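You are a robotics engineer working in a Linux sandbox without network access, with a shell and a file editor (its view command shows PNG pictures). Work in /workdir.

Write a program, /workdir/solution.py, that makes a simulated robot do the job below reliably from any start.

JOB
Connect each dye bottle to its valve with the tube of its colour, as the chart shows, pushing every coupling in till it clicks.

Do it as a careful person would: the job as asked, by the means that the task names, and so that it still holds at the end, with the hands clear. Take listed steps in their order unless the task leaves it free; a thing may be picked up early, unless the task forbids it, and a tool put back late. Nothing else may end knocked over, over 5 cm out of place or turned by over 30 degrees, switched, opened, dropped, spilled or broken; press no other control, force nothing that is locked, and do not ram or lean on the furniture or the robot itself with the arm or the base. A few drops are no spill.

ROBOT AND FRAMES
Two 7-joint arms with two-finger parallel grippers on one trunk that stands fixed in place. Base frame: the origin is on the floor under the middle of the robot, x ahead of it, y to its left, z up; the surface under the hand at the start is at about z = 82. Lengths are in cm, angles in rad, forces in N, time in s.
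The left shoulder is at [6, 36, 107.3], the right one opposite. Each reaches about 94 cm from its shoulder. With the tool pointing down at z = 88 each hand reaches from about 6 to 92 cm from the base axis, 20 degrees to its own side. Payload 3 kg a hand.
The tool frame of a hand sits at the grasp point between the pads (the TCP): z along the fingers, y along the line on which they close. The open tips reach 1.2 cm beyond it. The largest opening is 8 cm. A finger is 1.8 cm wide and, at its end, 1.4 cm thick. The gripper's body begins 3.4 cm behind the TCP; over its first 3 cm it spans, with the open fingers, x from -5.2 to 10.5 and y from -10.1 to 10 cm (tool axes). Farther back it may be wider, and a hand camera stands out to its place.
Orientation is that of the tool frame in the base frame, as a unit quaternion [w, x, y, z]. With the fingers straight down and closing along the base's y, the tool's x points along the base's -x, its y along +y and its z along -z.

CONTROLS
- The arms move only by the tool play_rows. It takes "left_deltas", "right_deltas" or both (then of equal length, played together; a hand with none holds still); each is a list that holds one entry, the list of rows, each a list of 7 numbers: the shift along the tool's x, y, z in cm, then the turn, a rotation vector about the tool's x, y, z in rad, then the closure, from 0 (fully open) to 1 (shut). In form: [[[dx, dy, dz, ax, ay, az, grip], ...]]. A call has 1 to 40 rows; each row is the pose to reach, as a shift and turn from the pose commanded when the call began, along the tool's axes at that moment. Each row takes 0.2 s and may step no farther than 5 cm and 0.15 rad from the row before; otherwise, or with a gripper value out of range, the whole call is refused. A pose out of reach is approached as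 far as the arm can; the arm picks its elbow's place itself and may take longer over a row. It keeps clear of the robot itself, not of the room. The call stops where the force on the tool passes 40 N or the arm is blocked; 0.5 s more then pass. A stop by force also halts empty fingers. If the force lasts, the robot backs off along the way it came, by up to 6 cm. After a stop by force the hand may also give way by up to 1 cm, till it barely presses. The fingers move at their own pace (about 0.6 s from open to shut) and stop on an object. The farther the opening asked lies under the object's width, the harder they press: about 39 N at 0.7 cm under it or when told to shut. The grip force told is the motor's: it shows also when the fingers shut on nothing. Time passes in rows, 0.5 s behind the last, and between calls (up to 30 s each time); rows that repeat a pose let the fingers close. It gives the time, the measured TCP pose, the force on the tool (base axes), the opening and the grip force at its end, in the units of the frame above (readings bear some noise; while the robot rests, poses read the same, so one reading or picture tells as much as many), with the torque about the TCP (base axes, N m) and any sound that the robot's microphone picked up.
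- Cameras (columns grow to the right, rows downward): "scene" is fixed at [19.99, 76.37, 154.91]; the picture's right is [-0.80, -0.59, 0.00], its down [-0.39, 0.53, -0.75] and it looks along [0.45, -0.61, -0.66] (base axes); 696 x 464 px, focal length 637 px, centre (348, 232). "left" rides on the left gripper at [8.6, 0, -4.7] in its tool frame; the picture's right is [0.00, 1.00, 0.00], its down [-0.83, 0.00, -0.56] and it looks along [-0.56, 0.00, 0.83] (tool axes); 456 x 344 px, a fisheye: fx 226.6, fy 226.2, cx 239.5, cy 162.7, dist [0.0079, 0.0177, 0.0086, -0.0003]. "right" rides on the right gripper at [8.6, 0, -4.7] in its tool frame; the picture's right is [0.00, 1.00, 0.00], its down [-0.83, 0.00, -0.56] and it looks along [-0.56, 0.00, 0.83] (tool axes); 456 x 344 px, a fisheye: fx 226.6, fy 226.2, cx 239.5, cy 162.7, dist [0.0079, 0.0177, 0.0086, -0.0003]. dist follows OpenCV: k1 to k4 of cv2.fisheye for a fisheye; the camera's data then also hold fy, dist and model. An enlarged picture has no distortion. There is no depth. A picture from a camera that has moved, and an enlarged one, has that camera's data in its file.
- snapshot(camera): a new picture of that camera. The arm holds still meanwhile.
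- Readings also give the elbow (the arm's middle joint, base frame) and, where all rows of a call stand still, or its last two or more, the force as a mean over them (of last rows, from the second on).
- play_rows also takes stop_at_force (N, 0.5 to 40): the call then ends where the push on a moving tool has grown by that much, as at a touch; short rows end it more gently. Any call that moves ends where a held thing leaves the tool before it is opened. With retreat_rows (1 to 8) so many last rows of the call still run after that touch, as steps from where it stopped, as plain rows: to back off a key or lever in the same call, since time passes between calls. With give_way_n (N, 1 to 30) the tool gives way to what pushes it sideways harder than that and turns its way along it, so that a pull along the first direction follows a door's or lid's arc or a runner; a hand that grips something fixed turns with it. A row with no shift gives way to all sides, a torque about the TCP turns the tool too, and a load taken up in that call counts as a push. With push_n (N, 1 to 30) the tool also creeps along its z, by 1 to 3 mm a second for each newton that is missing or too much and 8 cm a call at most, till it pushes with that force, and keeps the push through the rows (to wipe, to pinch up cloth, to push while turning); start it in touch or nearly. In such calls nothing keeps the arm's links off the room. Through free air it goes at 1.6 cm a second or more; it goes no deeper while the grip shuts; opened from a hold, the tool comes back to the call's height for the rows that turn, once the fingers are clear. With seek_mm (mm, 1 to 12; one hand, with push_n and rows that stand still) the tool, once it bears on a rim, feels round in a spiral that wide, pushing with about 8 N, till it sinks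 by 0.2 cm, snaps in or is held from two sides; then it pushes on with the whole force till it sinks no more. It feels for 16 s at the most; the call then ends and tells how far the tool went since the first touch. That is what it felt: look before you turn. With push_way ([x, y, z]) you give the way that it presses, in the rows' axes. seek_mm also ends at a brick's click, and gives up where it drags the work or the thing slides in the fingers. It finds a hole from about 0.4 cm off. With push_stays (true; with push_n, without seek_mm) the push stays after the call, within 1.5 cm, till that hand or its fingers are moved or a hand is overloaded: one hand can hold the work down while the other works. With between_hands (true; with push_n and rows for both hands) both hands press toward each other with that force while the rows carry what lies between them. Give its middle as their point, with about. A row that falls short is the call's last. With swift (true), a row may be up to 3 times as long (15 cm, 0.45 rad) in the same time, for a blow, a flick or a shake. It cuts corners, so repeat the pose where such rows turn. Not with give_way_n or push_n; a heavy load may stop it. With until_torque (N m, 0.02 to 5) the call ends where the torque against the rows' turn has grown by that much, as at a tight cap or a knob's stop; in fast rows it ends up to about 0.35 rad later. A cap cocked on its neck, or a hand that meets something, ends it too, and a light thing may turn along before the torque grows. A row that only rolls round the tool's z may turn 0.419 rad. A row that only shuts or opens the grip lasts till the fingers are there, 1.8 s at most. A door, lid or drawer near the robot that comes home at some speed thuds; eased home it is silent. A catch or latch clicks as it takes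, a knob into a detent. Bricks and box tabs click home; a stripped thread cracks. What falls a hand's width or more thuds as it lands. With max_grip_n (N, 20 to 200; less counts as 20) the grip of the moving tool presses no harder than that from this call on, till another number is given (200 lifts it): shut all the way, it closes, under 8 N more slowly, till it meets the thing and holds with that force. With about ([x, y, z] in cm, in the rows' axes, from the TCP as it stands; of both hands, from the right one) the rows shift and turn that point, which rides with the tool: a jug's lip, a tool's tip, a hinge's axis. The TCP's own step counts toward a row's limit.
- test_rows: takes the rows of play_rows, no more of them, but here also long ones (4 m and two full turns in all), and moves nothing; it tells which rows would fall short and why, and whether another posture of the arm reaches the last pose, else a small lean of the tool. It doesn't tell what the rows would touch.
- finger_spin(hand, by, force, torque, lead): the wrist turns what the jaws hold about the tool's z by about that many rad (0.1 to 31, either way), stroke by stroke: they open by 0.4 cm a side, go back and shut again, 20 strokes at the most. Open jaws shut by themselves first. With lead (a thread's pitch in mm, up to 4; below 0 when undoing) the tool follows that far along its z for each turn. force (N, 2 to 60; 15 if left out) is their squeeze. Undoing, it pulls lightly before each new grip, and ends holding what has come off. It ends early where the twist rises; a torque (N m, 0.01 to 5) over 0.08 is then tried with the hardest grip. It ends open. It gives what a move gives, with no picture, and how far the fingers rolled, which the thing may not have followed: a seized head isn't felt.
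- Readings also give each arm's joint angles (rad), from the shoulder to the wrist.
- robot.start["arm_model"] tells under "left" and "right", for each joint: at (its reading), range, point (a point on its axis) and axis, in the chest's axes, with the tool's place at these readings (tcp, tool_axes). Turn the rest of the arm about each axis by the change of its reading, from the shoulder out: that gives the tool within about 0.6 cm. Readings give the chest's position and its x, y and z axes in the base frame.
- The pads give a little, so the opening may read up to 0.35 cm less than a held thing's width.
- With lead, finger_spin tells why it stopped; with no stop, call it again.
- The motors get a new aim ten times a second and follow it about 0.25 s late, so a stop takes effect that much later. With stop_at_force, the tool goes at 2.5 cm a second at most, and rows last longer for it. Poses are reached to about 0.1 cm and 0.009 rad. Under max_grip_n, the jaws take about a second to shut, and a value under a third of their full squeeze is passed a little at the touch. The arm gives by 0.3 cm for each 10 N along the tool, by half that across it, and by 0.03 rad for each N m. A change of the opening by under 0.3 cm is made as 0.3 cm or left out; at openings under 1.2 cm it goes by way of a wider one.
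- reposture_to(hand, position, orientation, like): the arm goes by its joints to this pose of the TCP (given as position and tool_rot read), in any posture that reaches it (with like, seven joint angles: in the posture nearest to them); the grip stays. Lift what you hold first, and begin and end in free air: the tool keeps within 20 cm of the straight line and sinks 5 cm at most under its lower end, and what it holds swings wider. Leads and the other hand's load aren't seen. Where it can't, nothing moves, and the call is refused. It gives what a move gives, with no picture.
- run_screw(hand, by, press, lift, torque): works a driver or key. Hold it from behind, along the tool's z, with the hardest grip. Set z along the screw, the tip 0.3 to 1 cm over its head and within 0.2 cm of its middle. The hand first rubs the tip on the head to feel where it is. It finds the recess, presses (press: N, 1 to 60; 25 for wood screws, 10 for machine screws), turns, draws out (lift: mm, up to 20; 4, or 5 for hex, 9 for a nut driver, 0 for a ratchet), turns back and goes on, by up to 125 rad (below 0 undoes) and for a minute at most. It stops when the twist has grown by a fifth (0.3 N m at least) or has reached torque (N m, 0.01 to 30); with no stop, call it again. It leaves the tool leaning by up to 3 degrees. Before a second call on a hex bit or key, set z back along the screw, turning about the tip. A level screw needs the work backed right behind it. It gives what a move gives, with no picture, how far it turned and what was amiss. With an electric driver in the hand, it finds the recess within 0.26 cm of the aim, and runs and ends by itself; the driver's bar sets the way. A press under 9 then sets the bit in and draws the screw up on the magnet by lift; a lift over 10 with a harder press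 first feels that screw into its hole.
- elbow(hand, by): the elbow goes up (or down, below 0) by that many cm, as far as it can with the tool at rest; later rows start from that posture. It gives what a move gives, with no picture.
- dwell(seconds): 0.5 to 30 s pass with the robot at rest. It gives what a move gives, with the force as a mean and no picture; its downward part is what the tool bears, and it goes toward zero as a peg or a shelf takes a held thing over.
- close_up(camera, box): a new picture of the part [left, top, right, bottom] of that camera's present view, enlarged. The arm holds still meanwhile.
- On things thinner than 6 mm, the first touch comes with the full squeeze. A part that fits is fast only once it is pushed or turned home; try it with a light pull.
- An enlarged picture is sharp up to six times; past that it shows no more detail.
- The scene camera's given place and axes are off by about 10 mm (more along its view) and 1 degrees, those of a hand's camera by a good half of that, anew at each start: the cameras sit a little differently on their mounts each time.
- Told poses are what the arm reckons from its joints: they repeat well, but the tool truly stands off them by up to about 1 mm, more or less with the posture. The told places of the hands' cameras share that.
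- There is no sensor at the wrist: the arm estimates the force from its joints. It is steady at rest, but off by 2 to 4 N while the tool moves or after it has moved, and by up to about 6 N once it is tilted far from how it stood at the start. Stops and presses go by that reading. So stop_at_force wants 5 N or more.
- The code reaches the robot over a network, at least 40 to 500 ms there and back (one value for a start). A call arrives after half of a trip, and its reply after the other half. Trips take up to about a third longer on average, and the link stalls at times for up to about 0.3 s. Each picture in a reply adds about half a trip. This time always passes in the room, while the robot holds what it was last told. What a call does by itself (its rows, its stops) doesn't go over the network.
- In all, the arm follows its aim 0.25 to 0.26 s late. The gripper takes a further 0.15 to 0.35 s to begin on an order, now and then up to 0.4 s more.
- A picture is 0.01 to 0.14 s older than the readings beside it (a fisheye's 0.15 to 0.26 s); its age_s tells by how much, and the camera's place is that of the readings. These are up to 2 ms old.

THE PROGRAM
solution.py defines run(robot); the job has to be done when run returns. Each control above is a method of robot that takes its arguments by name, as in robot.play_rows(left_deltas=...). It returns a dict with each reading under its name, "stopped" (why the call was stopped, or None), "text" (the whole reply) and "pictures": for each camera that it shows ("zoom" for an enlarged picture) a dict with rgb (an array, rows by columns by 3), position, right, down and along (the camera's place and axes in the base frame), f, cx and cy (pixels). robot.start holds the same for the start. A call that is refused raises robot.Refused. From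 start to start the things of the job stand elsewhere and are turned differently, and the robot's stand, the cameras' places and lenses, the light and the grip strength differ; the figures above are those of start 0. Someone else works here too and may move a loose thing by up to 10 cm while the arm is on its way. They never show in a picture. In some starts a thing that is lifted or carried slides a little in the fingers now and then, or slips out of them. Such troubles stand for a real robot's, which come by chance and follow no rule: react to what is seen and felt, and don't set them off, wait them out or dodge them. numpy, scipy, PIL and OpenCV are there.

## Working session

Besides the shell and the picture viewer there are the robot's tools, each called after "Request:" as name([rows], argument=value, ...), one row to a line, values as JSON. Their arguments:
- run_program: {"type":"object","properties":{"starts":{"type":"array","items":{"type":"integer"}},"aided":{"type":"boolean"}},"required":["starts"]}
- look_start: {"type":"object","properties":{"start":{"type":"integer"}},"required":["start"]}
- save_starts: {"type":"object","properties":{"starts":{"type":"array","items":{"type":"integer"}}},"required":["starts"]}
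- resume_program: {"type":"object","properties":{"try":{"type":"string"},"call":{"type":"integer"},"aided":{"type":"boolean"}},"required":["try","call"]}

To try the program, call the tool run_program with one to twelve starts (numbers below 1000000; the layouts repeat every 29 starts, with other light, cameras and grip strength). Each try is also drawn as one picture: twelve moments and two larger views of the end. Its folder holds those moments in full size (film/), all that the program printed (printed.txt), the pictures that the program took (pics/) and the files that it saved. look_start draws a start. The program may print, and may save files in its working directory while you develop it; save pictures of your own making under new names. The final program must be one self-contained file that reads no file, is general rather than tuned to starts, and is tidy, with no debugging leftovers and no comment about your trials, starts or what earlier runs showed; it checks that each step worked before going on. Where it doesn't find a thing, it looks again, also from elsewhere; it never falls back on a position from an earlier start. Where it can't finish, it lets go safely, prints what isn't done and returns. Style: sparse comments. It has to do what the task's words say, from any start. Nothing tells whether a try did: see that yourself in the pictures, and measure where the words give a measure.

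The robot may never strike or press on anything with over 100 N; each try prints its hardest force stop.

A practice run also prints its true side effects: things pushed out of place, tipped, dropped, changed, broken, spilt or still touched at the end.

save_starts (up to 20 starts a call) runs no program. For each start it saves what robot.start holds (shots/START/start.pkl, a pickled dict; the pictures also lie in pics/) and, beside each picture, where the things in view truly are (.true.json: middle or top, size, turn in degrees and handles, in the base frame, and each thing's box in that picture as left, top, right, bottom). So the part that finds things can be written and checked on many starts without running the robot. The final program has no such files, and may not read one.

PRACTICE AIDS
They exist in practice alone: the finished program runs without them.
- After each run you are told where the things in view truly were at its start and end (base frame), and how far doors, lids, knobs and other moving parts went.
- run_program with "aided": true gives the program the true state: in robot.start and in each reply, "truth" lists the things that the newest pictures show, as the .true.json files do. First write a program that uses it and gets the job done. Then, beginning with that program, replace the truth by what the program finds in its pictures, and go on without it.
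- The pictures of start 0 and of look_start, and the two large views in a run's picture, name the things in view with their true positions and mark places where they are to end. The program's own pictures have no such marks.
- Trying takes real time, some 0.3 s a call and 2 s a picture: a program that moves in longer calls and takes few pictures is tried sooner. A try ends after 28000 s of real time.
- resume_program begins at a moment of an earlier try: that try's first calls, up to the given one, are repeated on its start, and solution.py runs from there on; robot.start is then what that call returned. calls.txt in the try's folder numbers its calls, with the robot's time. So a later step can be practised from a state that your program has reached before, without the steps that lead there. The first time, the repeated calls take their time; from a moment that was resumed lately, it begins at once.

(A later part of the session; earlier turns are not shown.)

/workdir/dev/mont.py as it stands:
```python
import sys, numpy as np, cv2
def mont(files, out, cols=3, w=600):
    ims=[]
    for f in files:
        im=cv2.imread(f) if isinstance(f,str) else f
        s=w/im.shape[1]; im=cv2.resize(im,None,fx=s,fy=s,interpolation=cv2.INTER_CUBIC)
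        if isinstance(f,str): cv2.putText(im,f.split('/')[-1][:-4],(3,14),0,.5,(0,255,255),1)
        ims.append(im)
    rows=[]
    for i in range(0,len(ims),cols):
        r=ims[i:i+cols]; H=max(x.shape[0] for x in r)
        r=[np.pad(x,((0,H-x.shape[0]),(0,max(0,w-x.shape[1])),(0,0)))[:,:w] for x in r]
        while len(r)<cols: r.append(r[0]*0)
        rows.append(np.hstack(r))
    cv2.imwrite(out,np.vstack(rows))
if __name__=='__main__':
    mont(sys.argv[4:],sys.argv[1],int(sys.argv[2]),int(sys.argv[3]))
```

```bash
cd /workdir && cat src/c_job.py | head -260
```

```text
SAFE, CARRY, HOIST = 20.0, 12.0, 37.0
OPENING = 3.2
FRONT_EDGE = 18.0
SETBACK = 0.3
SLACK = 25.0

# Where to take hold: on a coupling's body, or on its tube with the coupling `ahead` cm farther on.
Target = collections.namedtuple("Target", "colour middle axis ahead")
Grip = collections.namedtuple("Grip", "cost position angles opening")


class Job:
    def __init__(self, robot):
        self.link = Link(robot)
        self.left, self.right = self.hands = Hand(self.link, "left"), Hand(self.link, "right")
        self.unit = self.board = self.edge = None
        self.wanted, self.plugged = [], set()
        self.hints, self.misses, self.lost = {}, [], False

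    def other(self, hand):
        return self.right if hand is self.left else self.left

    def worker(self, socket):
        return self.left if socket % 6 < 3 else self.right

    def solids(self):
        return (self.unit.solids(self.plugged) if self.unit else []) + ([self.board] if self.board else [])

    def unit_for(self, hand):
        """The unit at the height at which that hand's camera sees it."""
        return Unit([*self.unit.origin[:2], hand.bench + VALVE_HEIGHT], self.unit.yaw)

    def spot(self, x, y, height):
        """A point given along the unit's x and y, at a height over the bench."""
        return self.unit.world([x, y, height - VALVE_HEIGHT])

    def anchor(self, colour):
        """Where the tube of that colour is plugged in, or None."""
        return next((self.unit.sockets[s] - 3.5 * X for s in self.plugged if self.wanted[s] == colour), None)

    def room(self, position, angles, opening=OPENING):
        points = position + hand_points(opening) @ attitude(angles).T
        return min((solid.gap(points).min() for solid in self.solids()), default=np.inf)

    # Getting about

    def travel(self, hand, position, angles, height=SAFE, **options):
        """Goes there by way of a height at which the hand passes over all that is in between."""
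        start, start_angles, angles = hand.position, hand.angles, np.array(angles, float)
        for level in np.arange(BENCH + height, BENCH + SAFE + 4, 2):
            a, b = start + max(0, level - start[2]) * Z, position + max(0, level - position[2]) * Z
            if all(self.room(a + s * (b - a), start_angles + s * (angles - start_angles), hand.opening) > 1
                   for s in np.linspace(0, 1, 15)):
                break
        step = options.get("step", 4.0)
        if a[2] > start[2] + 0.5:
            hand.go(a, step=step, within=4)
        if b[2] > position[2] + 0.5:
            hand.go(b, angles, step=step, within=4)
        hand.go(position, angles, **options)

    def rest(self, hand):
        home = np.array([34, 46 * hand.side, BENCH + 26])
        if np.linalg.norm(hand.position - home) > 1:
            self.travel(hand, home, (0, LEAN, 0), height=15)

    # Learning the scene

    def find_unit(self, hand, views=()):
        stands = iter([(42, 0, 32), (48, -12 * hand.side, 36), (48, 12 * hand.side, 36), (36, 0, 40)])
        views = list(views)
        while True:
            if not views:
                stand = next(stands, None)
                if stand is None:
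                    raise Trouble("the dosing unit is nowhere to be seen")
                self.travel(hand, np.array(stand) + BENCH * Z, (0, 0.2, 0), settle=2, opening=8)
                views.append(hand.look())
            unit, score = rough_unit(views.pop())
            note("rough", unit and unit.origin, score)
            if score > (0.6 if self.plugged else 0.72):
                self.unit = unit
                return

    def calibrate(self, hand):
        """Finds the camera's true mount and the unit's place from several views of the sockets."""
        views = []
        for x, y, height, yaw, lean in ((-8, 0, 20, 0, 0.75), (-2, 0, 20, 0, 0), (-7, 6, 14, -0.6, LEAN),
                                        (-6, 0, 9, 0, LEAN), (-7, -6, 14, 0.6, LEAN), (-7, 0, 15, 0, LEAN)):
            self.travel(hand, self.spot(x, y, height), (self.unit.yaw + yaw, lean, 0), height=0, settle=2)
            views.append(hand.look())
        unit, mount, seen = fit_unit(views, self.unit, range(12), (1.5, 0.9, 0.5, 0.4))
        colours = sorted_colours(views, unit.dyes, 50)
        if len(seen) < 50 or len(set(seen)) < 12 or not colours:
            raise Trouble("the sockets are not where the unit seemed to be")
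        self.unit, hand.mount, hand.bench = unit, mount, unit.bench
        hand.white = np.median([view.white for view in views], axis=0)
        return colours

    def study_chart(self):
        for side, x, y, height in ((1, -4, 33, 24), (1, -10, 28, 28), (1, -2, 42, 22), (1, -14, 38, 30),
                                   (-1, -6, 33, 26), (-1, -14, 28, 30)):
            hand = self.left if side > 0 else self.right
            self.travel(hand, self.spot(x, side * y, height), (self.unit.yaw, 0.45, 0), settle=2, opening=8)
            colours, board = read_chart(hand.look(), hand.bench)
            if colours:
                self.board = board
                return colours
        raise Trouble("the chart can't be read")

    def learn_scene(self):
        first = [self.right.first[0]] if self.unit is None else []
        self.rest(self.left)
        self.find_unit(self.right, first)
        self.calibrate(self.right)
        self.rest(self.right)
        bottles = self.calibrate(self.left)
        self.wanted = self.study_chart() + bottles
        self.edge = self.unit.origin[0] - FRONT_EDGE

    def track_unit(self, hand, searches=(1.3, 0.4)):
        """Fits the unit to its free sockets; the dyes tell that these are the sockets meant."""
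        view, free = hand.look(), [s for s in range(12) if s not in self.plugged]
        unit, _, seen = fit_unit([view], self.unit_for(hand), free, searches, hand.mount)
        dyes = tinted(view, unit.dyes, self.wanted[6:]).sum()
        note("track", unit.origin - self.unit.origin, np.degrees(unit.yaw), seen, len(free), dyes)
        self.lost = dyes < 3 or len(seen) < min(3, len(free) - 2)
        if self.lost:
            raise Trouble("the unit is not where it was")
        self.unit = unit

    def refind_unit(self):
        self.rest(self.left)
        self.find_unit(self.right)
        self.travel(self.right, self.spot(-8, 0, 14), (self.unit.yaw, LEAN, 0), settle=2)
        self.track_unit(self.right, (1.8, 0.8, 0.4))

    def survey(self, hand, point, height=SAFE):
        """A picture of the bench round a point, from above."""
        self.rest(self.other(hand))
        x, y, _ = self.unit.local(point)
        stand, angles = self.spot(np.clip(x - 3, -7, 8), y, height), (self.unit.yaw, 0.0, 0)
        while not hand.reaches(stand, angles):
            stand = stand + normed((hand.shoulder - stand) * [1, 1, 0])
        self.travel(hand, stand, angles, settle=2, opening=8)
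        ground = Ground(hand.look(), self.unit_for(hand), self.solids(), self.edge)
        for colour, tint in ground.tints.items():
            if (tint > 0.15).sum() > 300:
                self.hints.setdefault(colour, np.median(ground.points[tint > 0.15], axis=0) + 6 * X)
        note("survey", hand.name, self.unit.local(hand.position), tinted(ground.view, self.unit.dyes, self.wanted[6:]).sum())
        return ground

    # Choosing a hold

    def plan_grip(self, hand, target, ground):
        """The cheapest way for that hand to take a target, or None."""
        colour, middle, axis, ahead = target
        clutter, grips = ground.clutter(colour, middle, axis), []
        radius = TUBE if ahead else RADIUS
        skews = np.radians([0, 30, -30] if ahead else [0, 12, -12, 24, -24, 36, -36, 48, -48, 60, -60])
        for skew, play in itertools.product(skews, (1.6, 0.8)):
            yaw = wrapped(np.arctan2(axis[1], axis[0]) + skew + 0.8 * hand.side) - 0.8 * hand.side
            span = min(2 * radius + 1.8 * abs(np.sin(skew)), 3.0) / max(np.cos(skew), 0.85)
            angles, opening = np.array([yaw, LEAN, 0]), span + play + 0.6 * bool(ahead)
            rise = tip_depth(LEAN) - radius
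            position = middle - (SETBACK + rise * np.tan(LEAN)) * heading(yaw) + rise * Z
            if not (hand.reaches(position, angles) and hand.reaches(position + 7 * Z, angles)):
                continue
            room = self.room(position, angles, opening)
            if room > 0.35:
                swept = patch_points(middle - SETBACK * heading(yaw), heading(yaw), heading(yaw + np.pi / 2),
                                     1.2, opening / 2 + 1.5, ground.STEP)
                cost = (skew ** 2 + 0.5 * max(0, 1.2 - room) + 0.05 * (play < 1)
                        + 1.5 * ground.at(clutter, swept).sum() * ground.STEP ** 2)
                grips.append(Grip(cost, position, angles, opening))
        return min(grips, key=lambda grip: grip.cost, default=None)

    def missed(self, target):
        """What earlier failures at that place add to a target's cost."""
        return 2.5 * sum(miss.colour == target.colour and np.linalg.norm((miss.middle - target.middle)[:2]) < 1.5
                         for miss in self.misses)

    def best_hold(self, targets, ground, hands, workers):
        """The cheapest of (cost, target) for any of the hands, as (cost, hand, target, ground), or None."""
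        holds = [(cost + grip.cost + self.missed(target) + 1.8 * (hand not in workers and not target.ahead),
                  hand, target, ground)
                 for cost, target in targets for hand in hands if (grip := self.plan_grip(hand, target, ground))]
        return min(holds, key=lambda hold: hold[0], default=None)

    def hold_on_end(self, colour, ground, hands, workers):
        """The best hold on a free coupling in view, or else on the tube just behind it."""
        ends = [(doubt, Target(colour, middle, axis, 0)) for middle, axis, doubt in ground.couplings(colour)]
        for c, e in ends: note("seen", colour, e.middle, e.axis, self.unit.local(e.middle), c, [g and round(float(g.cost), 2) for h in self.hands for g in [self.plan_grip(h, e, ground)]])
        hold = self.best_hold(ends, ground, hands, workers)
        if hold and hold[0] < 2.5:
            return hold
        behind = []
        for (doubt, end), (point, way) in itertools.product(ends, ground.stretches(colour)):
            ahead = np.linalg.norm(end.middle - point)
            if 3.5 < ahead < 13 and (end.middle - point) @ end.axis > 0.6 * ahead:
                way = way * np.sign(way @ (end.middle - point))
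                behind.append((2.2 + 2 * doubt + 0.06 * ahead, Target(colour, point, way, ahead)))
        holds = [hold, self.best_hold(behind, ground, hands, workers)]
        return min(filter(None, holds), key=lambda hold: hold[0], default=None)

    def hold_on_tube(self, colour, ground, hands):
        """The best hold on a tube whose end is out of sight: far from where it is plugged in."""
        anchor, targets = self.anchor(colour), []
        for point, way in ground.stretches(colour):
            far = 0 if anchor is None else np.linalg.norm(point - anchor)
            if anchor is None or far > 7:
                targets += [(-0.1 * far, Target(colour, point, sign * way, 8)) for sign in (1, -1)]
        return self.best_hold(targets, ground, hands, hands)

    def choose_hold(self, colour, workers):
        """Looks for the tube, first where it is thought to be, and gives (hand, target, ground)."""
        places = [self.spot(*place, 0) for place in ((0, 25), (4, -28), (-6, 0), (0, 42), (10, -44))]
        places.sort(key=lambda place: np.linalg.norm(place - self.hints.get(colour, workers[0].shoulder)))
        holds, grounds = [], []
        for place in ([self.hints[colour]] if colour in self.hints else []) + places:
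            near = self.left if place[1] > 0 else self.right
            hand = next((h for h in workers if h.reaches(place * [1, 1, 0] + (BENCH + 3) * Z, (0, LEAN, 0))), near)
            ground = self.survey(hand, place)
            hold = self.hold_on_end(colour, ground, self.hands, workers)
            if hold and hold[1] is not hand:
                hand, ground = hold[1], self.survey(hold[1], hold[2].middle)
                hold = self.hold_on_end(colour, ground, [hand], workers)
            if hold and hold[0] < 4.5:
                return hold[1:]
            holds.append(hold)
            grounds.append((ground, hand))
        for ground, hand in grounds:
            hold = self.hold_on_tube(colour, ground, [hand])
            holds.append(hold and (hold[0] + 7, *hold[1:]))
        if not any(holds):
            raise Trouble(f"no end of the {colour} tube is to be had")
        return min(filter(None, holds), key=lambda hold: hold[0])[1:]

    def clear_spot(self, hand, colour, takers, towards, tether):
        """The emptiest place where the takers can get at a coupling, near `towards`."""
        y = np.clip(self.unit.local(towards)[1], -10, 10)
        ground = self.survey(hand, self.spot(-6, y, 0), height=25)
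        clutter = np.maximum(ground.clutter(colour), ~ground.seen)
        crowding = cv2.GaussianBlur(clutter, (0, 0), sigmaX=2.8 / ground.STEP, sigmaY=2.2 / ground.STEP)
        angles, spots = (self.unit.yaw, LEAN, 0), []
        for x, y in itertools.product(np.arange(-10, 7, 2), np.arange(-34, 35, 1.5)):
            point = self.spot(x, y, 1.7)
            taut = 0 if tether is None else max(0, np.linalg.norm(point - tether) - SLACK)
            if all(taker.reaches(point + 2 * normed(point - taker.shoulder) + 4 * Z, angles) for taker in takers):
                cost = (10 * ground.at(crowding, point[None])[0] + 0.3 * max(0, 3 - self.room(point, angles))
                        + 0.015 * np.linalg.norm(point - towards) + 0.05 * max(0, -7 - x) + 0.5 * taut)
                spots.append((cost, point))
        if not spots:
            raise Trouble(f"there is no place to lay the {colour} tube")
        note("spot", self.unit.local(min(spots, key=lambda spot: spot[0])[1]), min(spots, key=lambda spot: spot[0])[0])
        return min(spots, key=lambda spot: spot[0])[1]

    # Handling a tube
```

```bash
cd /workdir && cat src/c_job.py | tail -n +261
```

```text
    def take(self, hand, target, ground):
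        colour, grip = target.colour, self.plan_grip(hand, target, ground)
        self.misses.append(target)
        self.hints[colour] = target.middle
        self.travel(hand, grip.position + 7 * Z, grip.angles, height=CARRY, settle=2, opening=5)
        if not target.ahead:
            frame = about_z(np.arctan2(target.axis[1], target.axis[0]))
            middle, axis, shown = fit_coupling([ground.view, hand.look_at(target.middle, 4.0)], colour, frame,
                                               target.middle, [0.4, 0.3, 0.3, 0.12, 0.08])
            note("near", colour, middle, axis, shown)
            grip = self.plan_grip(hand, Target(colour, middle, axis, 0), ground)
            if shown < 0.5 or grip is None:
                raise Trouble(f"the {colour} coupling is not as it seemed")
        cost, position, angles, opening = grip
        hand.go(position + 2.2 * Z, angles, step=2, settle=1, opening=opening)
        stopped = hand.move(position + 0.7 * Z, angles, step=0.5, stop_at_force=8)
        stopped = stopped or hand.move(position - (0.8 if target.ahead else 0.5) * Z, angles, step=0.15, stop_at_force=7)
        note("touch", hand.name, target.ahead, cost, angles, opening, bool(stopped), hand.position - position)
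        if hand.position[2] > position[2] + 0.6:
            raise Trouble(f"the fingers don't get down to the {colour} tube")
        hand.grip(0, lift=0.05 if target.ahead else 0.1)
        note("width", hand.opening)
        if not (0.12 < hand.opening < 0.65 if target.ahead else 1.05 < hand.opening < 1.5):
            raise Trouble(f"the {colour} tube is not in the fingers as it should be")
        self.misses.pop()
        hand.taken_at = hand.position, hand.angles

    def hoist(self, hand, over):
        """Lifts a loose tube clear of the others and lets it down again with the hand over that point."""
        x, y, _ = self.unit.local(hand.position)
        level = (self.unit.yaw, 0.7, 0)
        hand.go(hand.position + 14 * Z, step=2.5, within=8)
        hand.go(self.spot(min(x, -1), y, HOIST), level, step=2.5, within=15)
        x, y, _ = self.unit.local(over)
        hand.go(self.spot(x, y, HOIST), level, step=2, settle=5, within=15)
        note("top", self.unit.local(hand.position), self.unit.local(over), ends(self))
        hand.go(self.spot(x, y, CARRY), (self.unit.yaw, LEAN, 0), step=1.8, within=15)
        note("landed", self.unit.local(hand.position), ends(self))

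    def lay(self, hand, point, angles, height=CARRY):
        """Puts what the hand holds down on the bench or tray under that point."""
        above = np.array([*point[:2], hand.bench + tip_depth(LEAN) + 2.2])
        self.travel(hand, above, angles, height=height, step=2.5)
        hand.move(above - 2.1 * Z, step=0.35, stop_at_force=7)
        hand.taken_at = None
        hand.grip(OPENING)
        hand.go(hand.position + 8 * Z, within=4)
        note("laid", self.unit.local(point), ends(self))

    def gauge(self, hand, colour):
        """The tip and the axis of the held coupling, in the tool's frame."""
        frame, rise = hand.axes @ attitude((0, LEAN, 0)).T, tip_depth(LEAN) - RADIUS + 0.05
        middle = hand.position + frame @ [SETBACK + rise * np.tan(LEAN), 0, -rise]
        middle, axis, shown = fit_coupling([hand.look_at(middle, 2.2)], colour, frame, middle,
                                           [0.5, 0.06, 0.25, 0.04, 0.12], full=0.3)
        note("gauge", colour, middle, axis, shown, (middle - hand.position) @ frame, axis @ frame, hand.opening)
        if shown < 0.55 or not 1.0 < hand.opening < 1.55:
            raise Trouble(f"the {colour} coupling sits badly in the fingers")
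        return (middle + TO_TIP * axis - hand.position) @ hand.axes, axis @ hand.axes

    def steady_unit(self, holder, socket):
        """Presses the unit onto the bench, as near to the socket as the working hand leaves room for."""
        y = np.clip(self.unit.places[socket, 1] + 14.4 * holder.side, -12.1, 12.1)
        touch = self.unit.world([2.4, y, 4.67])
        angles = (self.unit.yaw - holder.side * np.pi / 2, 0.5, 0.45 * holder.side)
        self.travel(holder, touch + [-2, 3 * holder.side, 9], angles, height=15, opening=0)
        holder.go(touch + Z, angles, step=2.5)
        holder.press(-Z, 20, 10, push_stays=True)
        note("hold", holder.position - touch, self.link.readings[holder.name + "_contact_force"])

    def push_in(self, hand, socket):
        """One try at the socket; tells whether the coupling clicked."""
        colour, (_, y, _) = self.wanted[socket], self.unit.places[socket]
        hand.go(self.unit.world([-4.5, y, 9]), (self.unit.yaw, 0, 0), step=2, settle=2)
        tip, axis = self.gauge(hand, colour)
        unit = self.unit_for(hand)
        way, nominal = unit.axes[:, 0], attitude((unit.yaw, LEAN, 0))
        angles = angles_of(Rotation.align_vectors([way], [nominal @ axis])[0].as_matrix() @ nominal, unit.yaw)
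        angles[1] = np.clip(angles[1], *((0.1, 0.47) if socket < 6 else (0.27, 0.7)))
        mouth = unit.sockets[socket] - attitude(angles) @ tip
        hand.go(mouth - 1.8 * way, angles, step=1.5)
        hand.go(mouth - 0.5 * way, angles, step=0.5, settle=2)
        note("aim", angles, colour, hand.position, "socket", unit.sockets[socket])
        heard = len(self.link.sounds)

        def clicked():
            return any("snap" in sound for sound in self.link.sounds[heard:])

        hand.press(way, 22, 3, seek_mm=4)
        note("push", clicked(), (hand.position - mouth) @ unit.axes, colour, hand.position)
        if not clicked() and (hand.position - mouth) @ way > 0.7:
            hand.press(way, 29, 8)
            note("harder", clicked(), (hand.position - mouth) @ unit.axes, colour, hand.position)
        if not clicked():
            hand.go(mouth - 2.2 * way, angles, step=0.5)
        return clicked()

    def plug(self, hand, socket):
        holder, y = self.other(hand), self.unit.places[socket, 1]
        for attempt in range(3):
            self.travel(hand, self.unit.world([-6.5, y, 10]), (self.unit.yaw, LEAN, 0), height=CARRY, step=2.5, settle=2)
            if attempt == 0:
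                self.track_unit(hand)
                self.steady_unit(holder, socket)
            self.track_unit(hand)
            if self.push_in(hand, socket):
                self.plugged.add(socket)
                hand.taken_at = None
                hand.grip(2.4)
                hand.go(hand.position + [-1, 0, 8], step=2)
                self.withdraw(holder)
                return
        raise Trouble(f"the {self.wanted[socket]} coupling doesn't click home")

    def withdraw(self, holder):
        holder.go(holder.position + [-2, 3 * holder.side, 9], within=4)
        self.rest(holder)

    # The job as a whole

    def advance(self, sockets):
        """Plugs the tube into one of its sockets, or else lays its end where that can be done."""
        colour, workers = self.wanted[sockets[0]], [self.worker(s) for s in sockets]
        hand, target, ground = self.choose_hold(colour, workers)
        anchor = self.anchor(colour)
        socket = sockets[workers.index(hand)] if hand in workers and not target.ahead else None
        note("ADVANCE", colour, sockets, hand.name, socket, target.ahead)
        if socket is None:
            taker = hand if hand in workers else workers[0]
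            spot = self.clear_spot(hand, colour, {hand, taker}, self.unit.sockets[sockets[workers.index(taker)]], anchor)
            self.take(hand, target, ground)
            self.hints[colour] = spot
            if anchor is None and not target.ahead:
                self.hoist(hand, spot)
            self.lay(hand, spot - min(target.ahead, spot[0] - self.edge - 2) * X, (self.unit.yaw, LEAN, 0))
        elif anchor is None:
            second = next(s for s in range(12) if s != socket and self.wanted[s] == colour)
            spot = self.clear_spot(hand, colour, [self.worker(second)], self.unit.sockets[second],
                                   self.unit.sockets[socket] - 3.5 * X)
            own = ground.points[ground.tints[colour] > 0.15]
            side = np.sign(np.median((own - target.middle) @ np.cross(Z, target.axis)))
            note("side", side)
            self.take(hand, target, ground)
            self.hints[colour] = spot
            self.hoist(hand, spot - 8 * side * Y)
            self.plug(hand, socket)
        else:
            self.take(hand, target, ground)
            self.plug(hand, socket)
        note("ends", ends(self))

    def recover(self):
        """Puts down what a hand still holds and brings both hands clear."""
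        for hand in sorted(self.hands, key=lambda hand: hand.taken_at is not None):
            with contextlib.suppress(Trouble):
                if hand.taken_at is not None and hand.opening > 0.12:
                    self.lay(hand, *hand.taken_at)
            with contextlib.suppress(Trouble):
                hand.taken_at = None
                if hand.closure > 0.9 and hand.opening > 0.12:
                    hand.grip(hand.opening + 1.2)
                if hand.position[2] < BENCH + CARRY:
                    hand.go(hand.position + 9 * Z, step=2, within=4)
                self.rest(hand)

    def persist(self, step, done, tries):
        """Repeats a step till it is done, looking afresh after each trouble."""
        for _ in range(tries):
            if done():
                return
            try:
                if self.lost:
                    self.refind_unit()
                step()
            except Trouble as trouble:
                print(f"Trying again: {trouble}")
                note("TROUBLE", str(trouble), ends(self))
                self.recover()

    def rounds(self):
        """The sockets, tube by tube, so that no valve is plugged under the tube of the bottle above it."""
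        valves, bottles, rounds, todo = self.wanted[:6], self.wanted[6:], [], set(range(6))
        while todo:
            last = max(todo)
            column = valves.index(bottles[last])
            rounds.append([column])
            while column != last:
                todo.remove(column)
                rounds.append([valves.index(bottles[column]), 6 + column])
                column = rounds[-1][0]
            todo.remove(last)
            rounds.append([6 + last])
        return rounds

    def connect(self, sockets):
        def todo():
            return [s for s in sockets if s not in self.plugged]

        self.misses.clear()
        self.persist(lambda: self.advance(todo()), lambda: not todo(), 5 + 3 * len(sockets))


def run(robot):
    job = Job(robot)
    job.persist(job.learn_scene, lambda: job.wanted, 4)
    note("scene", job.unit.origin, job.left.bench, job.right.bench)
    for sockets in job.rounds()[:LIMIT]:
        job.connect(sockets)
        note("ROUND", sockets, sorted(job.plugged), job.link.sounds)
        job.recover() if sockets == [11] else None
    job.survey(job.right, job.spot(-6, 0, 0))
    job.recover()
    job.link.call("snapshot", camera="scene")
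    print(len(job.plugged), job.link.readings["time"])
```

```bash
cd /workdir && cat /tmp/t14.py; echo ------; cat /tmp/t15.py; echo -----; cat dev/off.py; echo ----; cat dev/g.py; echo ----; cat dev/l.py dev/v.py dev/lay.py
```

```text
exec(open('/workdir/dev/g.py').read())
import os
if os.path.exists('/tmp/G.pkl'): G=pickle.load(open('/tmp/G.pkl','rb'))
else:
    G=[]; J={}
    for r,n,c in gauges('020_*'):
        j=J.get(r) or J.setdefault(r,job_of(r)); v,h=view_of(j,r,n)
        frame=h.axes@attitude((0,LEAN,0)).T; t=truth_of(j,c,h.position)
        tp=None if not t else float(np.radians(-(90-t.get('tilt',90)))-np.arcsin(frame[2,0]))
        G.append((r,n,c,tp,v,h.position,frame,t))
    pickle.dump(G,open('/tmp/G.pkl','wb'))
def hull(view, centres, axes, R, H):
    to_eye = view.place - centres
    along = (to_eye * axes).sum(-1, keepdims=True)
    aside = to_eye - along * axes
    near, across = normed(aside)[:, None], np.cross(axes, normed(aside))[:, None]
    edge = np.arccos(np.minimum(R / (np.linalg.norm(aside, axis=-1, keepdims=True) + 1e-9), 0.999))
    share = np.linspace(0, 1, 16)
    turns = {end: edge + share * (np.where(end * along > H, 2 * np.pi, 0) - 2 * edge) for end in (-1, 1)}
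    rear, front = (view.project((centres + end * H * axes)[:, None] + R * (np.cos(turn)[..., None] * near + np.sin(turn)[..., None] * across)) for end, turn in turns.items())
    front = front[:, ::-1]
    between = np.linspace(0, 1, 12)[1:-1, None]
    corners = np.concatenate([rear, rear[:, -1:] + between * (front[:, :1] - rear[:, -1:]), front, front[:, -1:] + between * (rear[:, :1] - front[:, -1:])], 1)
    sides = np.roll(corners, -1, 1) - corners
    points = corners + sides / 2
    normals = sides[..., ::-1] * [1, -1]
    outward = np.sign((normals * (points - points.mean(1, keepdims=True))).sum((1, 2), keepdims=True))
    return points, normals * outward
def circle(view,centres,axes,R,n=36):
    u=normed(np.cross(axes,Z))[:,None]; w=np.cross(axes[:,None],u); t=np.linspace(0,2*np.pi,n,endpoint=False)[None,:,None]
    p=view.project(centres[:,None]+R*(np.cos(t)*u+np.sin(t)*w)); return p,p-view.project(centres)[:,None]
if __name__=='__main__':
    ims=[]
    for r,n,c,tp,v,pos,frame,t in [G[i] for i in (2,4,5,10,20,28)]:
        hue,sat,val=cv2.split(cv2.cvtColor(cv2.GaussianBlur(v.image,(0,0),1.0),cv2.COLOR_RGB2HSV))
        mid,b,a=HUES[c]; off=(hue-mid+180)%360-180; share=ramp(off,-b-3,-b+3)*ramp(off,a+3,a-3)
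        s=v.image.shape[0]
        for im in (v.image**.7*235,np.dstack([sat*share*255]*3)):
            ims.append(np.ascontiguousarray(np.clip(im,0,255).astype(np.uint8)[::-1,::-1,::-1][s//5:s*4//5,s//5:s*4//5]))
    print(s); mont(ims,'/workdir/pics/m.png',4,330)
------
import sys; __name__='x'
exec(open('/tmp/t14.py').read())
def purity(v,c,blur=1.0):
    hue,sat,val=cv2.split(cv2.cvtColor(cv2.GaussianBlur(v.image,(0,0),blur),cv2.COLOR_RGB2HSV))
    mid,b,a=HUES[c]; off=(hue-mid+180)%360-180; return (ramp(off,-b-3,-b+3)*ramp(off,a+3,a-3)*sat).astype(np.float32)
def fit(view,B,frame,centre,spread,Rf,Df,wf):
    scale=view.f[0]/np.linalg.norm(view.place-centre); random=np.random.default_rng(0)
    def poses(values): return centre+values[:,:3]@frame.T, heading(values[:,3],values[:,4])@frame.T
    def steps(values,image,reach):
        m,a=poses(values)
        for (points,normals),w in ((outlines(view,m,a),1),(circle(view,m-Df*a,a,Rf),-wf)):
            offset=normed(normals)*max(1.2,reach*scale); inner,outer=lookup(image,points-offset),lookup(image,points+offset); L=np.linalg.norm(normals,axis=-1)
            yield np.sign(w)*(inner-outer), abs(w)*L/L.sum(1,keepdims=True)
    mean,cov=np.zeros(5),np.diag(np.square(spread))
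    for reach in (0.25,0.12,0.06,0.025):
        image=cv2.GaussianBlur(B,(0,0),max(.3,.5*reach*scale)); cov+=np.diag(np.square(.4*reach*np.array(spread)))
        for _ in range(7):
            values=random.multivariate_normal(mean,cov,300); score=sum((s*w).sum(1) for s,w in steps(values,image,reach))
            best=values[np.argsort(.004*np.square(values/spread).sum(1)-score)[:30]]; cov=(best-mean).T@(best-mean)/len(best); mean=best.mean(0)
    return mean,[float(((s>.3)*w).sum()/w.sum()) for s,w in steps(mean[None],B,.07)],poses(mean[None])
def one(g,Rf=.4,Df=1.85,wf=.5,lo=.05,hi=.22):
    r,n,c,tp,v,pos,frame,t=g; rise=tip_depth(LEAN)-RADIUS+.05; mid=pos+frame@[SETBACK+rise*np.tan(LEAN),0,-rise]
    return fit(v,ramp(purity(v,c),lo,hi).astype(np.float32),frame,mid,np.array([.5,.06,.25,.04,.15]),Rf,Df,wf)
if len(sys.argv)<2:
  ims=[]
  for g in G:
    mean,sh,(m,a)=one(g); r,n,c,tp,v,pos,frame,t=g
    print(r[9:],n,c[:3],mean,np.round(sh,2),tp and round(tp,2),tp and round(mean[4]-tp,2), None if not t else ((m[0]+.33*a[0]-t['centre'])@frame).round(2))
    im=np.ascontiguousarray((np.clip(v.image,0,1.1)**.7*235).astype(np.uint8)[...,::-1])
    for q in [*outlines(v,m,a)[0][0],*circle(v,m-1.85*a,a,.4)[0][0]]: cv2.circle(im,tuple(np.round(q).astype(int).tolist()),1,(0,0,255),-1)
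    s=im.shape[0]; ims.append(np.ascontiguousarray(im[::-1,::-1][s//5:s*9//10,s//5:s*4//5]))
  mont([ims[i] for i in (2,4,5,8,10,13,17,20,21,25,28,30)],'/workdir/pics/m.png',6,260)
-----
import sys,pickle,time,glob,re,ast,os,types
sys.path.insert(0,'/workdir/dev')
from mont import mont
exec(''.join(open(f'/workdir/src/{n}.py').read() for n in ('a_vision','b_robot','c_job')))
np.set_printoptions(suppress=True,linewidth=200,precision=2)
def note(*a): print(*a)
def ends(j): return ''
def pk(r,n): return pickle.load(open(f'/workdir/runs/{r}/p{n:03d}.pkl','rb'))
def job_of(r):
    """a Job calibrated from the run's first pictures"""
    f=f'/tmp/job_{r}.pkl'; st=int(r.split('start')[1])%29
    j=Job(types.SimpleNamespace(start=pickle.load(open(f'/workdir/shots/{st}/start.pkl','rb'))))
    if os.path.exists(f): C=pickle.load(open(f,'rb'))
    else:
        C={}; pics={'left':[],'right':[]}; n=1
        while len(pics['left'])<7:
            (k,p),=pk(r,n)['pictures'].items(); pics[k].append(p); n+=1
        u=rough_unit(View(pics['right'][-6]))[0]
        for h,ps in (('right',pics['right'][-6:]),('left',pics['left'][:6])):
            vs=[View(p) for p in ps]; u,m,seen=fit_unit(vs,u,range(12),(1.5,.9,.5,.4)); C[h]=(m,u.bench,np.median([v.white for v in vs],axis=0))
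        C['unit']=(u.origin,u.yaw); C['chart']=pics['left'][6]; pickle.dump(C,open(f,'wb'))
    j.unit=Unit(*C['unit'])
    for h in j.hands: h.mount,h.bench,h.white=C[h.name]
    c,j.board=read_chart(View(C['chart'],j.left.mount,j.left.white),j.left.bench); j.wanted=c+['red','yellow','blue','green','orange','purple']; j.edge=j.unit.origin[0]-FRONT_EDGE
    return j
def view_of(j,r,n,hand=None):
    d=pk(r,n); (k,p),=d['pictures'].items(); j.link.readings.update(d)
    h=min(j.hands,key=lambda h:np.linalg.norm(h.position-p['position'])); return View(p,h.mount,h.white),h
def ground_of(j,r,n):
    v,h=view_of(j,r,n); return Ground(v,j.unit_for(h),j.solids(),j.edge),h
def draw(g,colour,extra=()):
    im=np.ascontiguousarray((np.clip(lookup(g.view.image,g.pixels),0,1.15)*220*(0.4+0.6*g.seen[...,None])).astype(np.uint8)[...,::-1])
    c=g.clutter(colour); im[(c>0)]=im[c>0]//2+np.array([100,0,100],np.uint8)
    cell=lambda q:tuple(np.round((q[1::-1]-g.points[0,0,1::-1])/g.STEP).astype(int).tolist())
    for p,a in g.stretches(colour): cv2.line(im,cell(p-.5*a),cell(p+.5*a),(0,0,0),1)
    for p,a,s in g.couplings(colour): cv2.arrowedLine(im,cell(p),cell(p+4*a),(255,255,0),1)
    for p in extra: cv2.circle(im,cell(p),5,(0,255,0),1)
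    return np.ascontiguousarray(im[::-1,::-1])
----
exec(open('/workdir/dev/off.py').read())
def gauges(pat):
    for f in sorted(glob.glob(f'/workdir/runs/{pat}/log.txt')):
        r=f.split('/')[-2]
        for l in open(f):
            m=re.match(r'#\d+ p(\d+) t\d+ gauge (\w+)',l)
            if m: yield r,int(m.group(1)),m.group(2)
def truth_of(j,colour,p):
    ts=[t for t in j.link.readings['truth'] if t['name']==colour+' coupling' and np.linalg.norm(t['centre']-p)<3]
    return ts[0] if ts else None
def show(v,m,a,size=300,lab=''):
    im=np.ascontiguousarray((np.clip(v.image,0,1.1)**.7*235).astype(np.uint8)[...,::-1])
    for q in outlines(v,m[None],a[None])[0][0]: cv2.circle(im,tuple(np.round(q).astype(int).tolist()),2,(0,0,255),-1)
    im=np.ascontiguousarray(im[::-1,::-1]); cv2.putText(im,lab,(3,22),0,.8,(0,255,255),2); return im
----
import sys,re
# l.py RUN keep-pattern [from call] [to call] [width]
run,keep=sys.argv[1],sys.argv[2]; lo,hi,w=(list(map(int,sys.argv[3:]))+[0,9999,170][len(sys.argv)-3:])
for l in open(f'/workdir/runs/{run}/log.txt'):
    l=l.rstrip(); n=int(re.match(r'#(\d+)',l).group(1)) if l.startswith('#') else lo
    l=re.sub(r' stops so far: \d+(, the hardest at \d+ N)?','',l)
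    if re.search(r'reply [lr]$',l) or not lo<=n<=hi or not re.search(keep,l): continue
    l=re.sub(r' (blu|ora|red|yel|gre|pur)\([-0-9]+,-?([2-5]\d|1[5-9]),1.[123],-?\d+\)','',l) if 'landed' not in l and 'laid' not in l else l
    for a,b in ((r'stopped in row \d+ \((left|right) hand\):',''),(r'the (left|right) tool went since the first touch','went'),('it sank and bears again, or is held from two sides','sank'),(', ',','),(r'\.0\b',''),(r'\(the readings.*',''),(r'; the commanded.*',''),(' +',' '),(r'\b0\.','.'),(r'-0\b(?!\.)','0')): l=re.sub(a,b,l)
    print(l[:w])
import sys,pickle,numpy as np,cv2
sys.path.insert(0,'/workdir/dev')
from mont import mont
import glob
if __name__=='__main__':
    run=glob.glob('/workdir/runs/'+sys.argv[1]+'*')[0] if '_' not in sys.argv[1] else '/workdir/runs/'+sys.argv[1]
    ims=[]
    for n in sys.argv[3:]:
        d=pickle.load(open(f'{run}/p{int(n):03d}.pkl','rb')); k,p=list(d['pictures'].items())[0]
        im=np.ascontiguousarray(p['rgb'][:,:,::-1] if k=='scene' else p['rgb'][::-1,::-1,::-1]); cv2.putText(im,n,(3,18),0,.6,(0,255,255),2); ims.append(im)
    mont(ims,'/workdir/pics/m.png',int(sys.argv[2]),456)
exec(open('/workdir/dev/off.py').read())
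import json
L={}
for s in range(29):
    st=pickle.load(open(f'/workdir/shots/{s}/start.pkl','rb'))
    j=Job(types.SimpleNamespace(start=st))
    u,sc=rough_unit(j.right.first[0]); j.unit=u
    th={}
    for c in ('scene','left','right'):
        for t in json.load(open(f'/workdir/shots/{s}/pics/000_{c}.true.json'))['things']:
            th[(t['name'],tuple(t['centre']))]=t
    def ends_(col):
        e=sorted([(u.local(t['centre'])[:2].round(0).astype(int).tolist(),int((t['yaw']+90-np.degrees(u.yaw)+90)%180-90)) for (n,_),t in th.items() if n==col+' coupling'],key=lambda q:abs(q[0][1]))
        return e
    def far(h,x,yaw=0):
        y=0
        while h.reaches(j.spot(x,-h.side*y,1),(u.yaw+yaw,LEAN,0)) and h.reaches(j.spot(x,-h.side*y,8),(u.yaw+yaw,LEAN,0)) and y<60: y+=1
        return y-1
    L[s]=(u.origin,u.yaw,th)
    print(s,u.origin[:2].round(0),round(np.degrees(u.yaw)),f'{sc:.2f}','yel',ends_('yellow')[:1],'blu',ends_('blue')[-1:],'red',ends_('red')[:1],'gre',ends_('green')[-1:],'Lfar',far(j.left,-4),far(j.left,-10),'Rfar',far(j.right,-4),far(j.right,-10))
pickle.dump(L,open('/tmp/layouts.pkl','wb'))
```

View /workdir/start0/pics/000_scene.png

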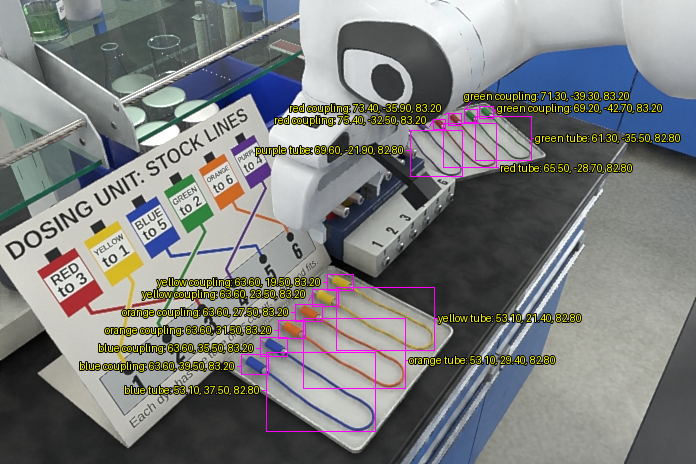

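```bash
cd /workdir && cat dev/rod.py; echo ------; cat /tmp/r6.py
```

```text
"""my own rough model of the tubes, in the unit's frame (cm, bench z=0)"""
import mujoco, numpy as np, cv2, sys
from scipy.spatial.transform import Rotation as R
sys.path.insert(0,'/workdir/dev')
from mont import mont
COL={'red':(0,0,220),'orange':(0,128,255),'yellow':(0,220,220),'green':(0,160,0),'blue':(220,60,0),'purple':(180,0,140)}
SOCK=[np.array([0,(2.5-i)*4.2,2.6]) for i in range(6)]+[np.array([8.3,(2.5-i)*4.2,8.8]) for i in range(6)]
HOME={'yellow':(4,20,0),'orange':(4,28,0),'blue':(4,36,0),'purple':(10,-23,-5),'red':(9.5,-31,-5),'green':(9,-39,-5)}
def q(r): x,y,z,w=r.as_quat(); return np.array([w,x,y,z])
def s(v): return ' '.join(f'{x:.6g}' for x in np.ravel(v))
def box(lo,hi,extra=''):
    lo,hi=np.array(lo)/100,np.array(hi)/100
    return f'<geom type="box" pos="{s((lo+hi)/2)}" size="{s((hi-lo)/2)}" {extra}/>'
def tray(x,y,yaw):
    g=box((-20,-12.5,0),(5,12.5,.5))+box((-20,-12.5,0),(5,-12,1.0))+box((-20,12,0),(5,12.5,1.0))+box((-20,-12.5,0),(-19.5,12.5,1.0))+box((4.5,-12.5,0),(5,12.5,1.0))
    return f'<body pos="{x/100} {y/100} 0" euler="0 0 {yaw}">{g}</body>'
class Sim:
    def __init__(self,colours,EI=5e-5,mc=.006,w=.015,mu=.8,N=20,L=.34,home=HOME,dt=.002,damp=.04):
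        self.colours=colours; self.N=N; l=L/N; b=''; eq=''
        for c in colours:
            x,y,yaw=home[c]; r=R.from_euler('z',yaw,degrees=True); p=np.array([x,y,1.21])/100+r.apply([0,.02,0])
            cg=lambda sg,off:f'<geom type="cylinder" size=".0071" fromto="{s([off+sg*.0099,0,0,off-sg*.0165,0,0])}" mass="{mc*.8}"/><geom type="capsule" size=".003" fromto="{s([off+sg*.0205,0,0,off-sg*.0205,0,0])}" mass="{mc*.2}"/>'
            b+=f'<body name="{c}0" pos="{s(p)}" quat="{s(q(r))}"><freejoint/>{cg(1,0)}'
            turn=np.zeros(N+1); k=np.arange(N+1)*l-L/2; u=np.pi*.02/2
            turn=np.clip(np.minimum(k+l/2,u)-np.maximum(k-l/2,-u),0,None)/.02
            for i in range(N+1):
                st=EI/l*(2 if i in(0,N) else 1)
                J=f'<joint type="ball" stiffness="{st}" damping="{st*damp}" armature="2e-7"/>'
                pos=[-.0235 if i==0 else -l,0,0]
                if i<N: b+=f'<body name="{c}s{i}" pos="{s(pos)}" euler="0 0 {np.degrees(turn[i])}">{J}<geom type="capsule" size=".0025" fromto="0 0 0 {-l} 0 0" mass="{w*l}"/>'
                else: b+=f'<body pos="{s(pos)}">{J}<body name="{c}1" pos="-.0235 0 0" euler="0 0 180">{cg(1,0)}</body>'
            b+='</body>'*(N+2)
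            for e in(0,1):
                b+=f'<body name="m{c}{e}" mocap="true"/>'
                eq+=f'<weld name="w{c}{e}" body1="m{c}{e}" body2="{c}{e}" relpose="0 0 0 1 0 0 0" active="false" solref=".004 1" solimp=".9999 .9999 .001" torquescale="1"/>'
        H='contype="2" conaffinity="0"'
        hand=box((-.9,.75,-3.4),(.9,2.15,1.2),H)+box((-.9,-2.15,-3.4),(.9,-.75,1.2),H)+box((-2.2,-10,-10),(2.2,10,-3.4),H)+box((7.4,-2.1,-8.5),(11.1,2.1,-5),H)+box((-5.3,-2.5,-8.3),(0,2.5,-4.5),H)
        unit=box((.6,-13,0),(8,13,2))+box((.6,-13,3.2),(8,13,5.3))+box((1.8,-13,0),(8,13,5.3))+box((8,-13,0),(17.5,13,6.8))+box((10.3,-12.5,0),(14.3,12.5,14))
        xml=f'''<mujoco><option timestep="{dt}" integrator="implicitfast" cone="elliptic" impratio="3" jacobian="sparse"/><default><geom friction="{mu} .001 .0001" solref=".006 1" conaffinity="3"/></default>
<worldbody>{box((-19,-70,-5),(40,70,0))}{unit}{tray(*home['orange'])}{tray(*home['red'])}<body name="hand" mocap="true" pos="0 0 1">{hand}</body>{b}</worldbody><equality>{eq}</equality></mujoco>'''
        self.m=mujoco.MjModel.from_xml_string(xml); self.d=mujoco.MjData(self.m); self.held=None; self.frames=[]; self.wait(.3)
    def wait(self,t): mujoco.mj_step(self.m,self.d,int(t/self.m.opt.timestep))
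    def pose(self,c,e):
        b=self.d.body(f'{c}{e}'); return b.xpos*100,R.from_matrix(b.xmat.reshape(3,3))
    def say(self,c,e):
        p,r=self.pose(c,e); a=r.apply([1,0,0]); return f'({p[0]:.0f},{p[1]:.0f},{p[2]:.1f},y{np.degrees(np.arctan2(a[1],a[0])):.0f},p{np.degrees(np.arcsin(a[2])):.0f})'
    def take(self,c,e):
        """e=0: the left coupling of the U, 1: the right one"""
        self.p,r=self.pose(c,e); self.p=self.p.copy(); a=r.apply([1,0,0]); self.a=np.array([np.arctan2(a[1],a[0]),np.arcsin(a[2]),0.])
        self.roll=self.rot(self.a).inv()*r; self.held=(c,e); self.set(self.p,self.a); self.d.eq_active[self.m.equality(f'w{c}{e}').id]=1
    def rot(self,a): return R.from_euler('ZYX',[a[0],-a[1],a[2]])
    def set(self,p,a):
        c,e=self.held; i=self.m.body(f'm{c}{e}').mocapid[0]; r=self.rot(a); self.d.mocap_pos[i]=p/100; self.d.mocap_quat[i]=q(r*self.roll)
        h=self.m.body('hand').mocapid[0]; self.d.mocap_pos[h]=(p+r.apply([-.9,0,.75]))/100
        self.d.mocap_quat[h]=q(r*R.from_euler('y',-.35)*R.from_matrix(np.diag([-1.,1,-1])))
    def go(self,p,yaw=0,pitch=0,roll=0,v=12):
        p=np.array(p,float); a=np.array([yaw,pitch,roll],float); T=max(np.linalg.norm(p-self.p)/v,abs(a-self.a).sum()/.7,.2); n=int(T/.01)
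        for k in np.arange(1,n+1)/n:
            self.set(self.p+k*(p-self.p),self.a+k*(a-self.a)); self.wait(.01)
        self.p,self.a=p,a; self.wait(.5)
    def up(self,dz,**k): self.go(self.p+[0,0,dz],*self.a,**k)
    def away(self): self.d.mocap_pos[self.m.body('hand').mocapid[0]]=[0,0,1]; self.held=None; self.wait(.7)
    def release(self):
        c,e=self.held; self.d.eq_active[self.m.equality(f'w{c}{e}').id]=0; self.away()
    def plug(self,k,track=True):
        y=SOCK[k][1]
        if track:
            self.go([self.p[0],self.p[1],max(self.p[2],11.3)],*self.a); self.go([-5.6,y,11.8]); self.go([-3.8,y,10.6],pitch=-.3)
        self.go(SOCK[k]-[4,0,0],v=7); self.go(SOCK[k]-[.95,0,0],v=4); self.away()
    def line(self,c): return np.array([self.d.body(f'{c}s{i}').xpos for i in range(self.N)]+[self.pose(c,1)[0]/100-self.pose(c,1)[1].apply([.0235,0,0])])*100
    def draw(self,label='',S=5):
        im=np.full((45*S+18*S,84*S,3),70,np.uint8); T=lambda p:(int((42-p[1])*S),int((20-p[0])*S)); V=lambda p:(int((42-p[0]*1)*S),int((62-p[2])*S))
        cv2.rectangle(im,T((17.5,13)),T((0,-13)),(200,200,200),-1); cv2.line(im,T((-19,42)),T((-19,-42)),(255,255,255)); cv2.line(im,T((-19,15.5)),T((9,15.5)),(150,150,150))
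        cv2.rectangle(im,V((0,0,0)),V((8,0,5.3)),(200,200,200),-1); cv2.line(im,V((40,0,0)),V((-19,0,0)),(255,255,255))
        segs=[]
        for c in self.colours:
            P=self.line(c); segs+=[((a[2]+b[2])/2,a,b,c,2) for a,b in zip(P,P[1:])]
            for e in(0,1):
                p,r=self.pose(c,e); a=r.apply([1,0,0]); segs+=[(p[2],p-1.5*a,p+.6*a,c,int(1.3*S)),(p[2],p-2.3*a,p+2.3*a,c,2)]
        for z,a,b,c,t in sorted(segs,key=lambda k:k[0]):
            for F in(T,V): cv2.line(im,F(a),F(b),COL[c],t+(t==2 and F is T and z>2.5),cv2.LINE_AA)
        cv2.putText(im,label,(3,14),0,.45,(255,255,255),1); self.frames.append(im); return im
PAR=[dict(EI=1e-4,mu=.2,L=.34),dict(EI=2e-4,mu=.3,L=.345),dict(EI=1e-4,mu=.35,L=.34)]
FAR=dict(HOME,purple=(19,-29,-32),red=(15,-36,-32),green=(11,-43,-32))
def hoist(S,over,top=39,end=None,yaw=0):
    S.up(14); S.go([min(S.p[0],-1),S.p[1],top],pitch=.35); S.go([over[0]+.9,over[1],top],yaw,pitch=.35,v=10); S.wait(1); c,e=S.held
    end=over if end is None else end
    S.go([end[0]+.9,end[1],11.2],yaw,v=9); return S.say(c,1-e)
------
exec(open('/workdir/dev/rod.py').read())
from multiprocessing import Pool
T={'yellow':(0,7),'green':(1,9),'red':(2,6),'purple':(3,11),'blue':(4,8),'orange':(5,10)}
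def land(S,v,th=-1.05,a=22,b=14,top=44):
    h=np.array([np.cos(th),np.sin(th),0]); ap=np.array([-19,SOCK[v][1],0]); c,e=S.held
    S.up(22); S.go([-9,S.p[1],top],pitch=.35); S.go(ap+a*h+[0,0,top],th,.35,v=10); S.wait(1)
    S.go(ap+a*h+[0,0,36],th,.35,v=8); S.go(ap+b*h+[0,0,12],th,v=9); return S.say(c,1-e)
def f(a):
    par,kw=a; S=Sim(list(T),**par); out=[]
    for c in T:
        v,b=T[c]; e=0
        S.take(c,e); l=land(S,v,**kw)
        S.plug(v); o=S.say(c,1-e); S.draw(f'{c} {o}'); out.append(f'{c} {l} {o}')
        S.take(c,1-e); S.up(10); S.plug(b)
    S.draw('end'); S.draw('end')
    return [i[:230] for i in S.frames[:-1]]+[S.frames[-1][85:]],out
o=Pool(2).map(f,[(PAR[0],{}),(PAR[2],{})])
mont(sum([i for i,_ in o],[]),'/workdir/pics/m.png',4,420)
for _,t in o: print(*t,sep='\n')
```

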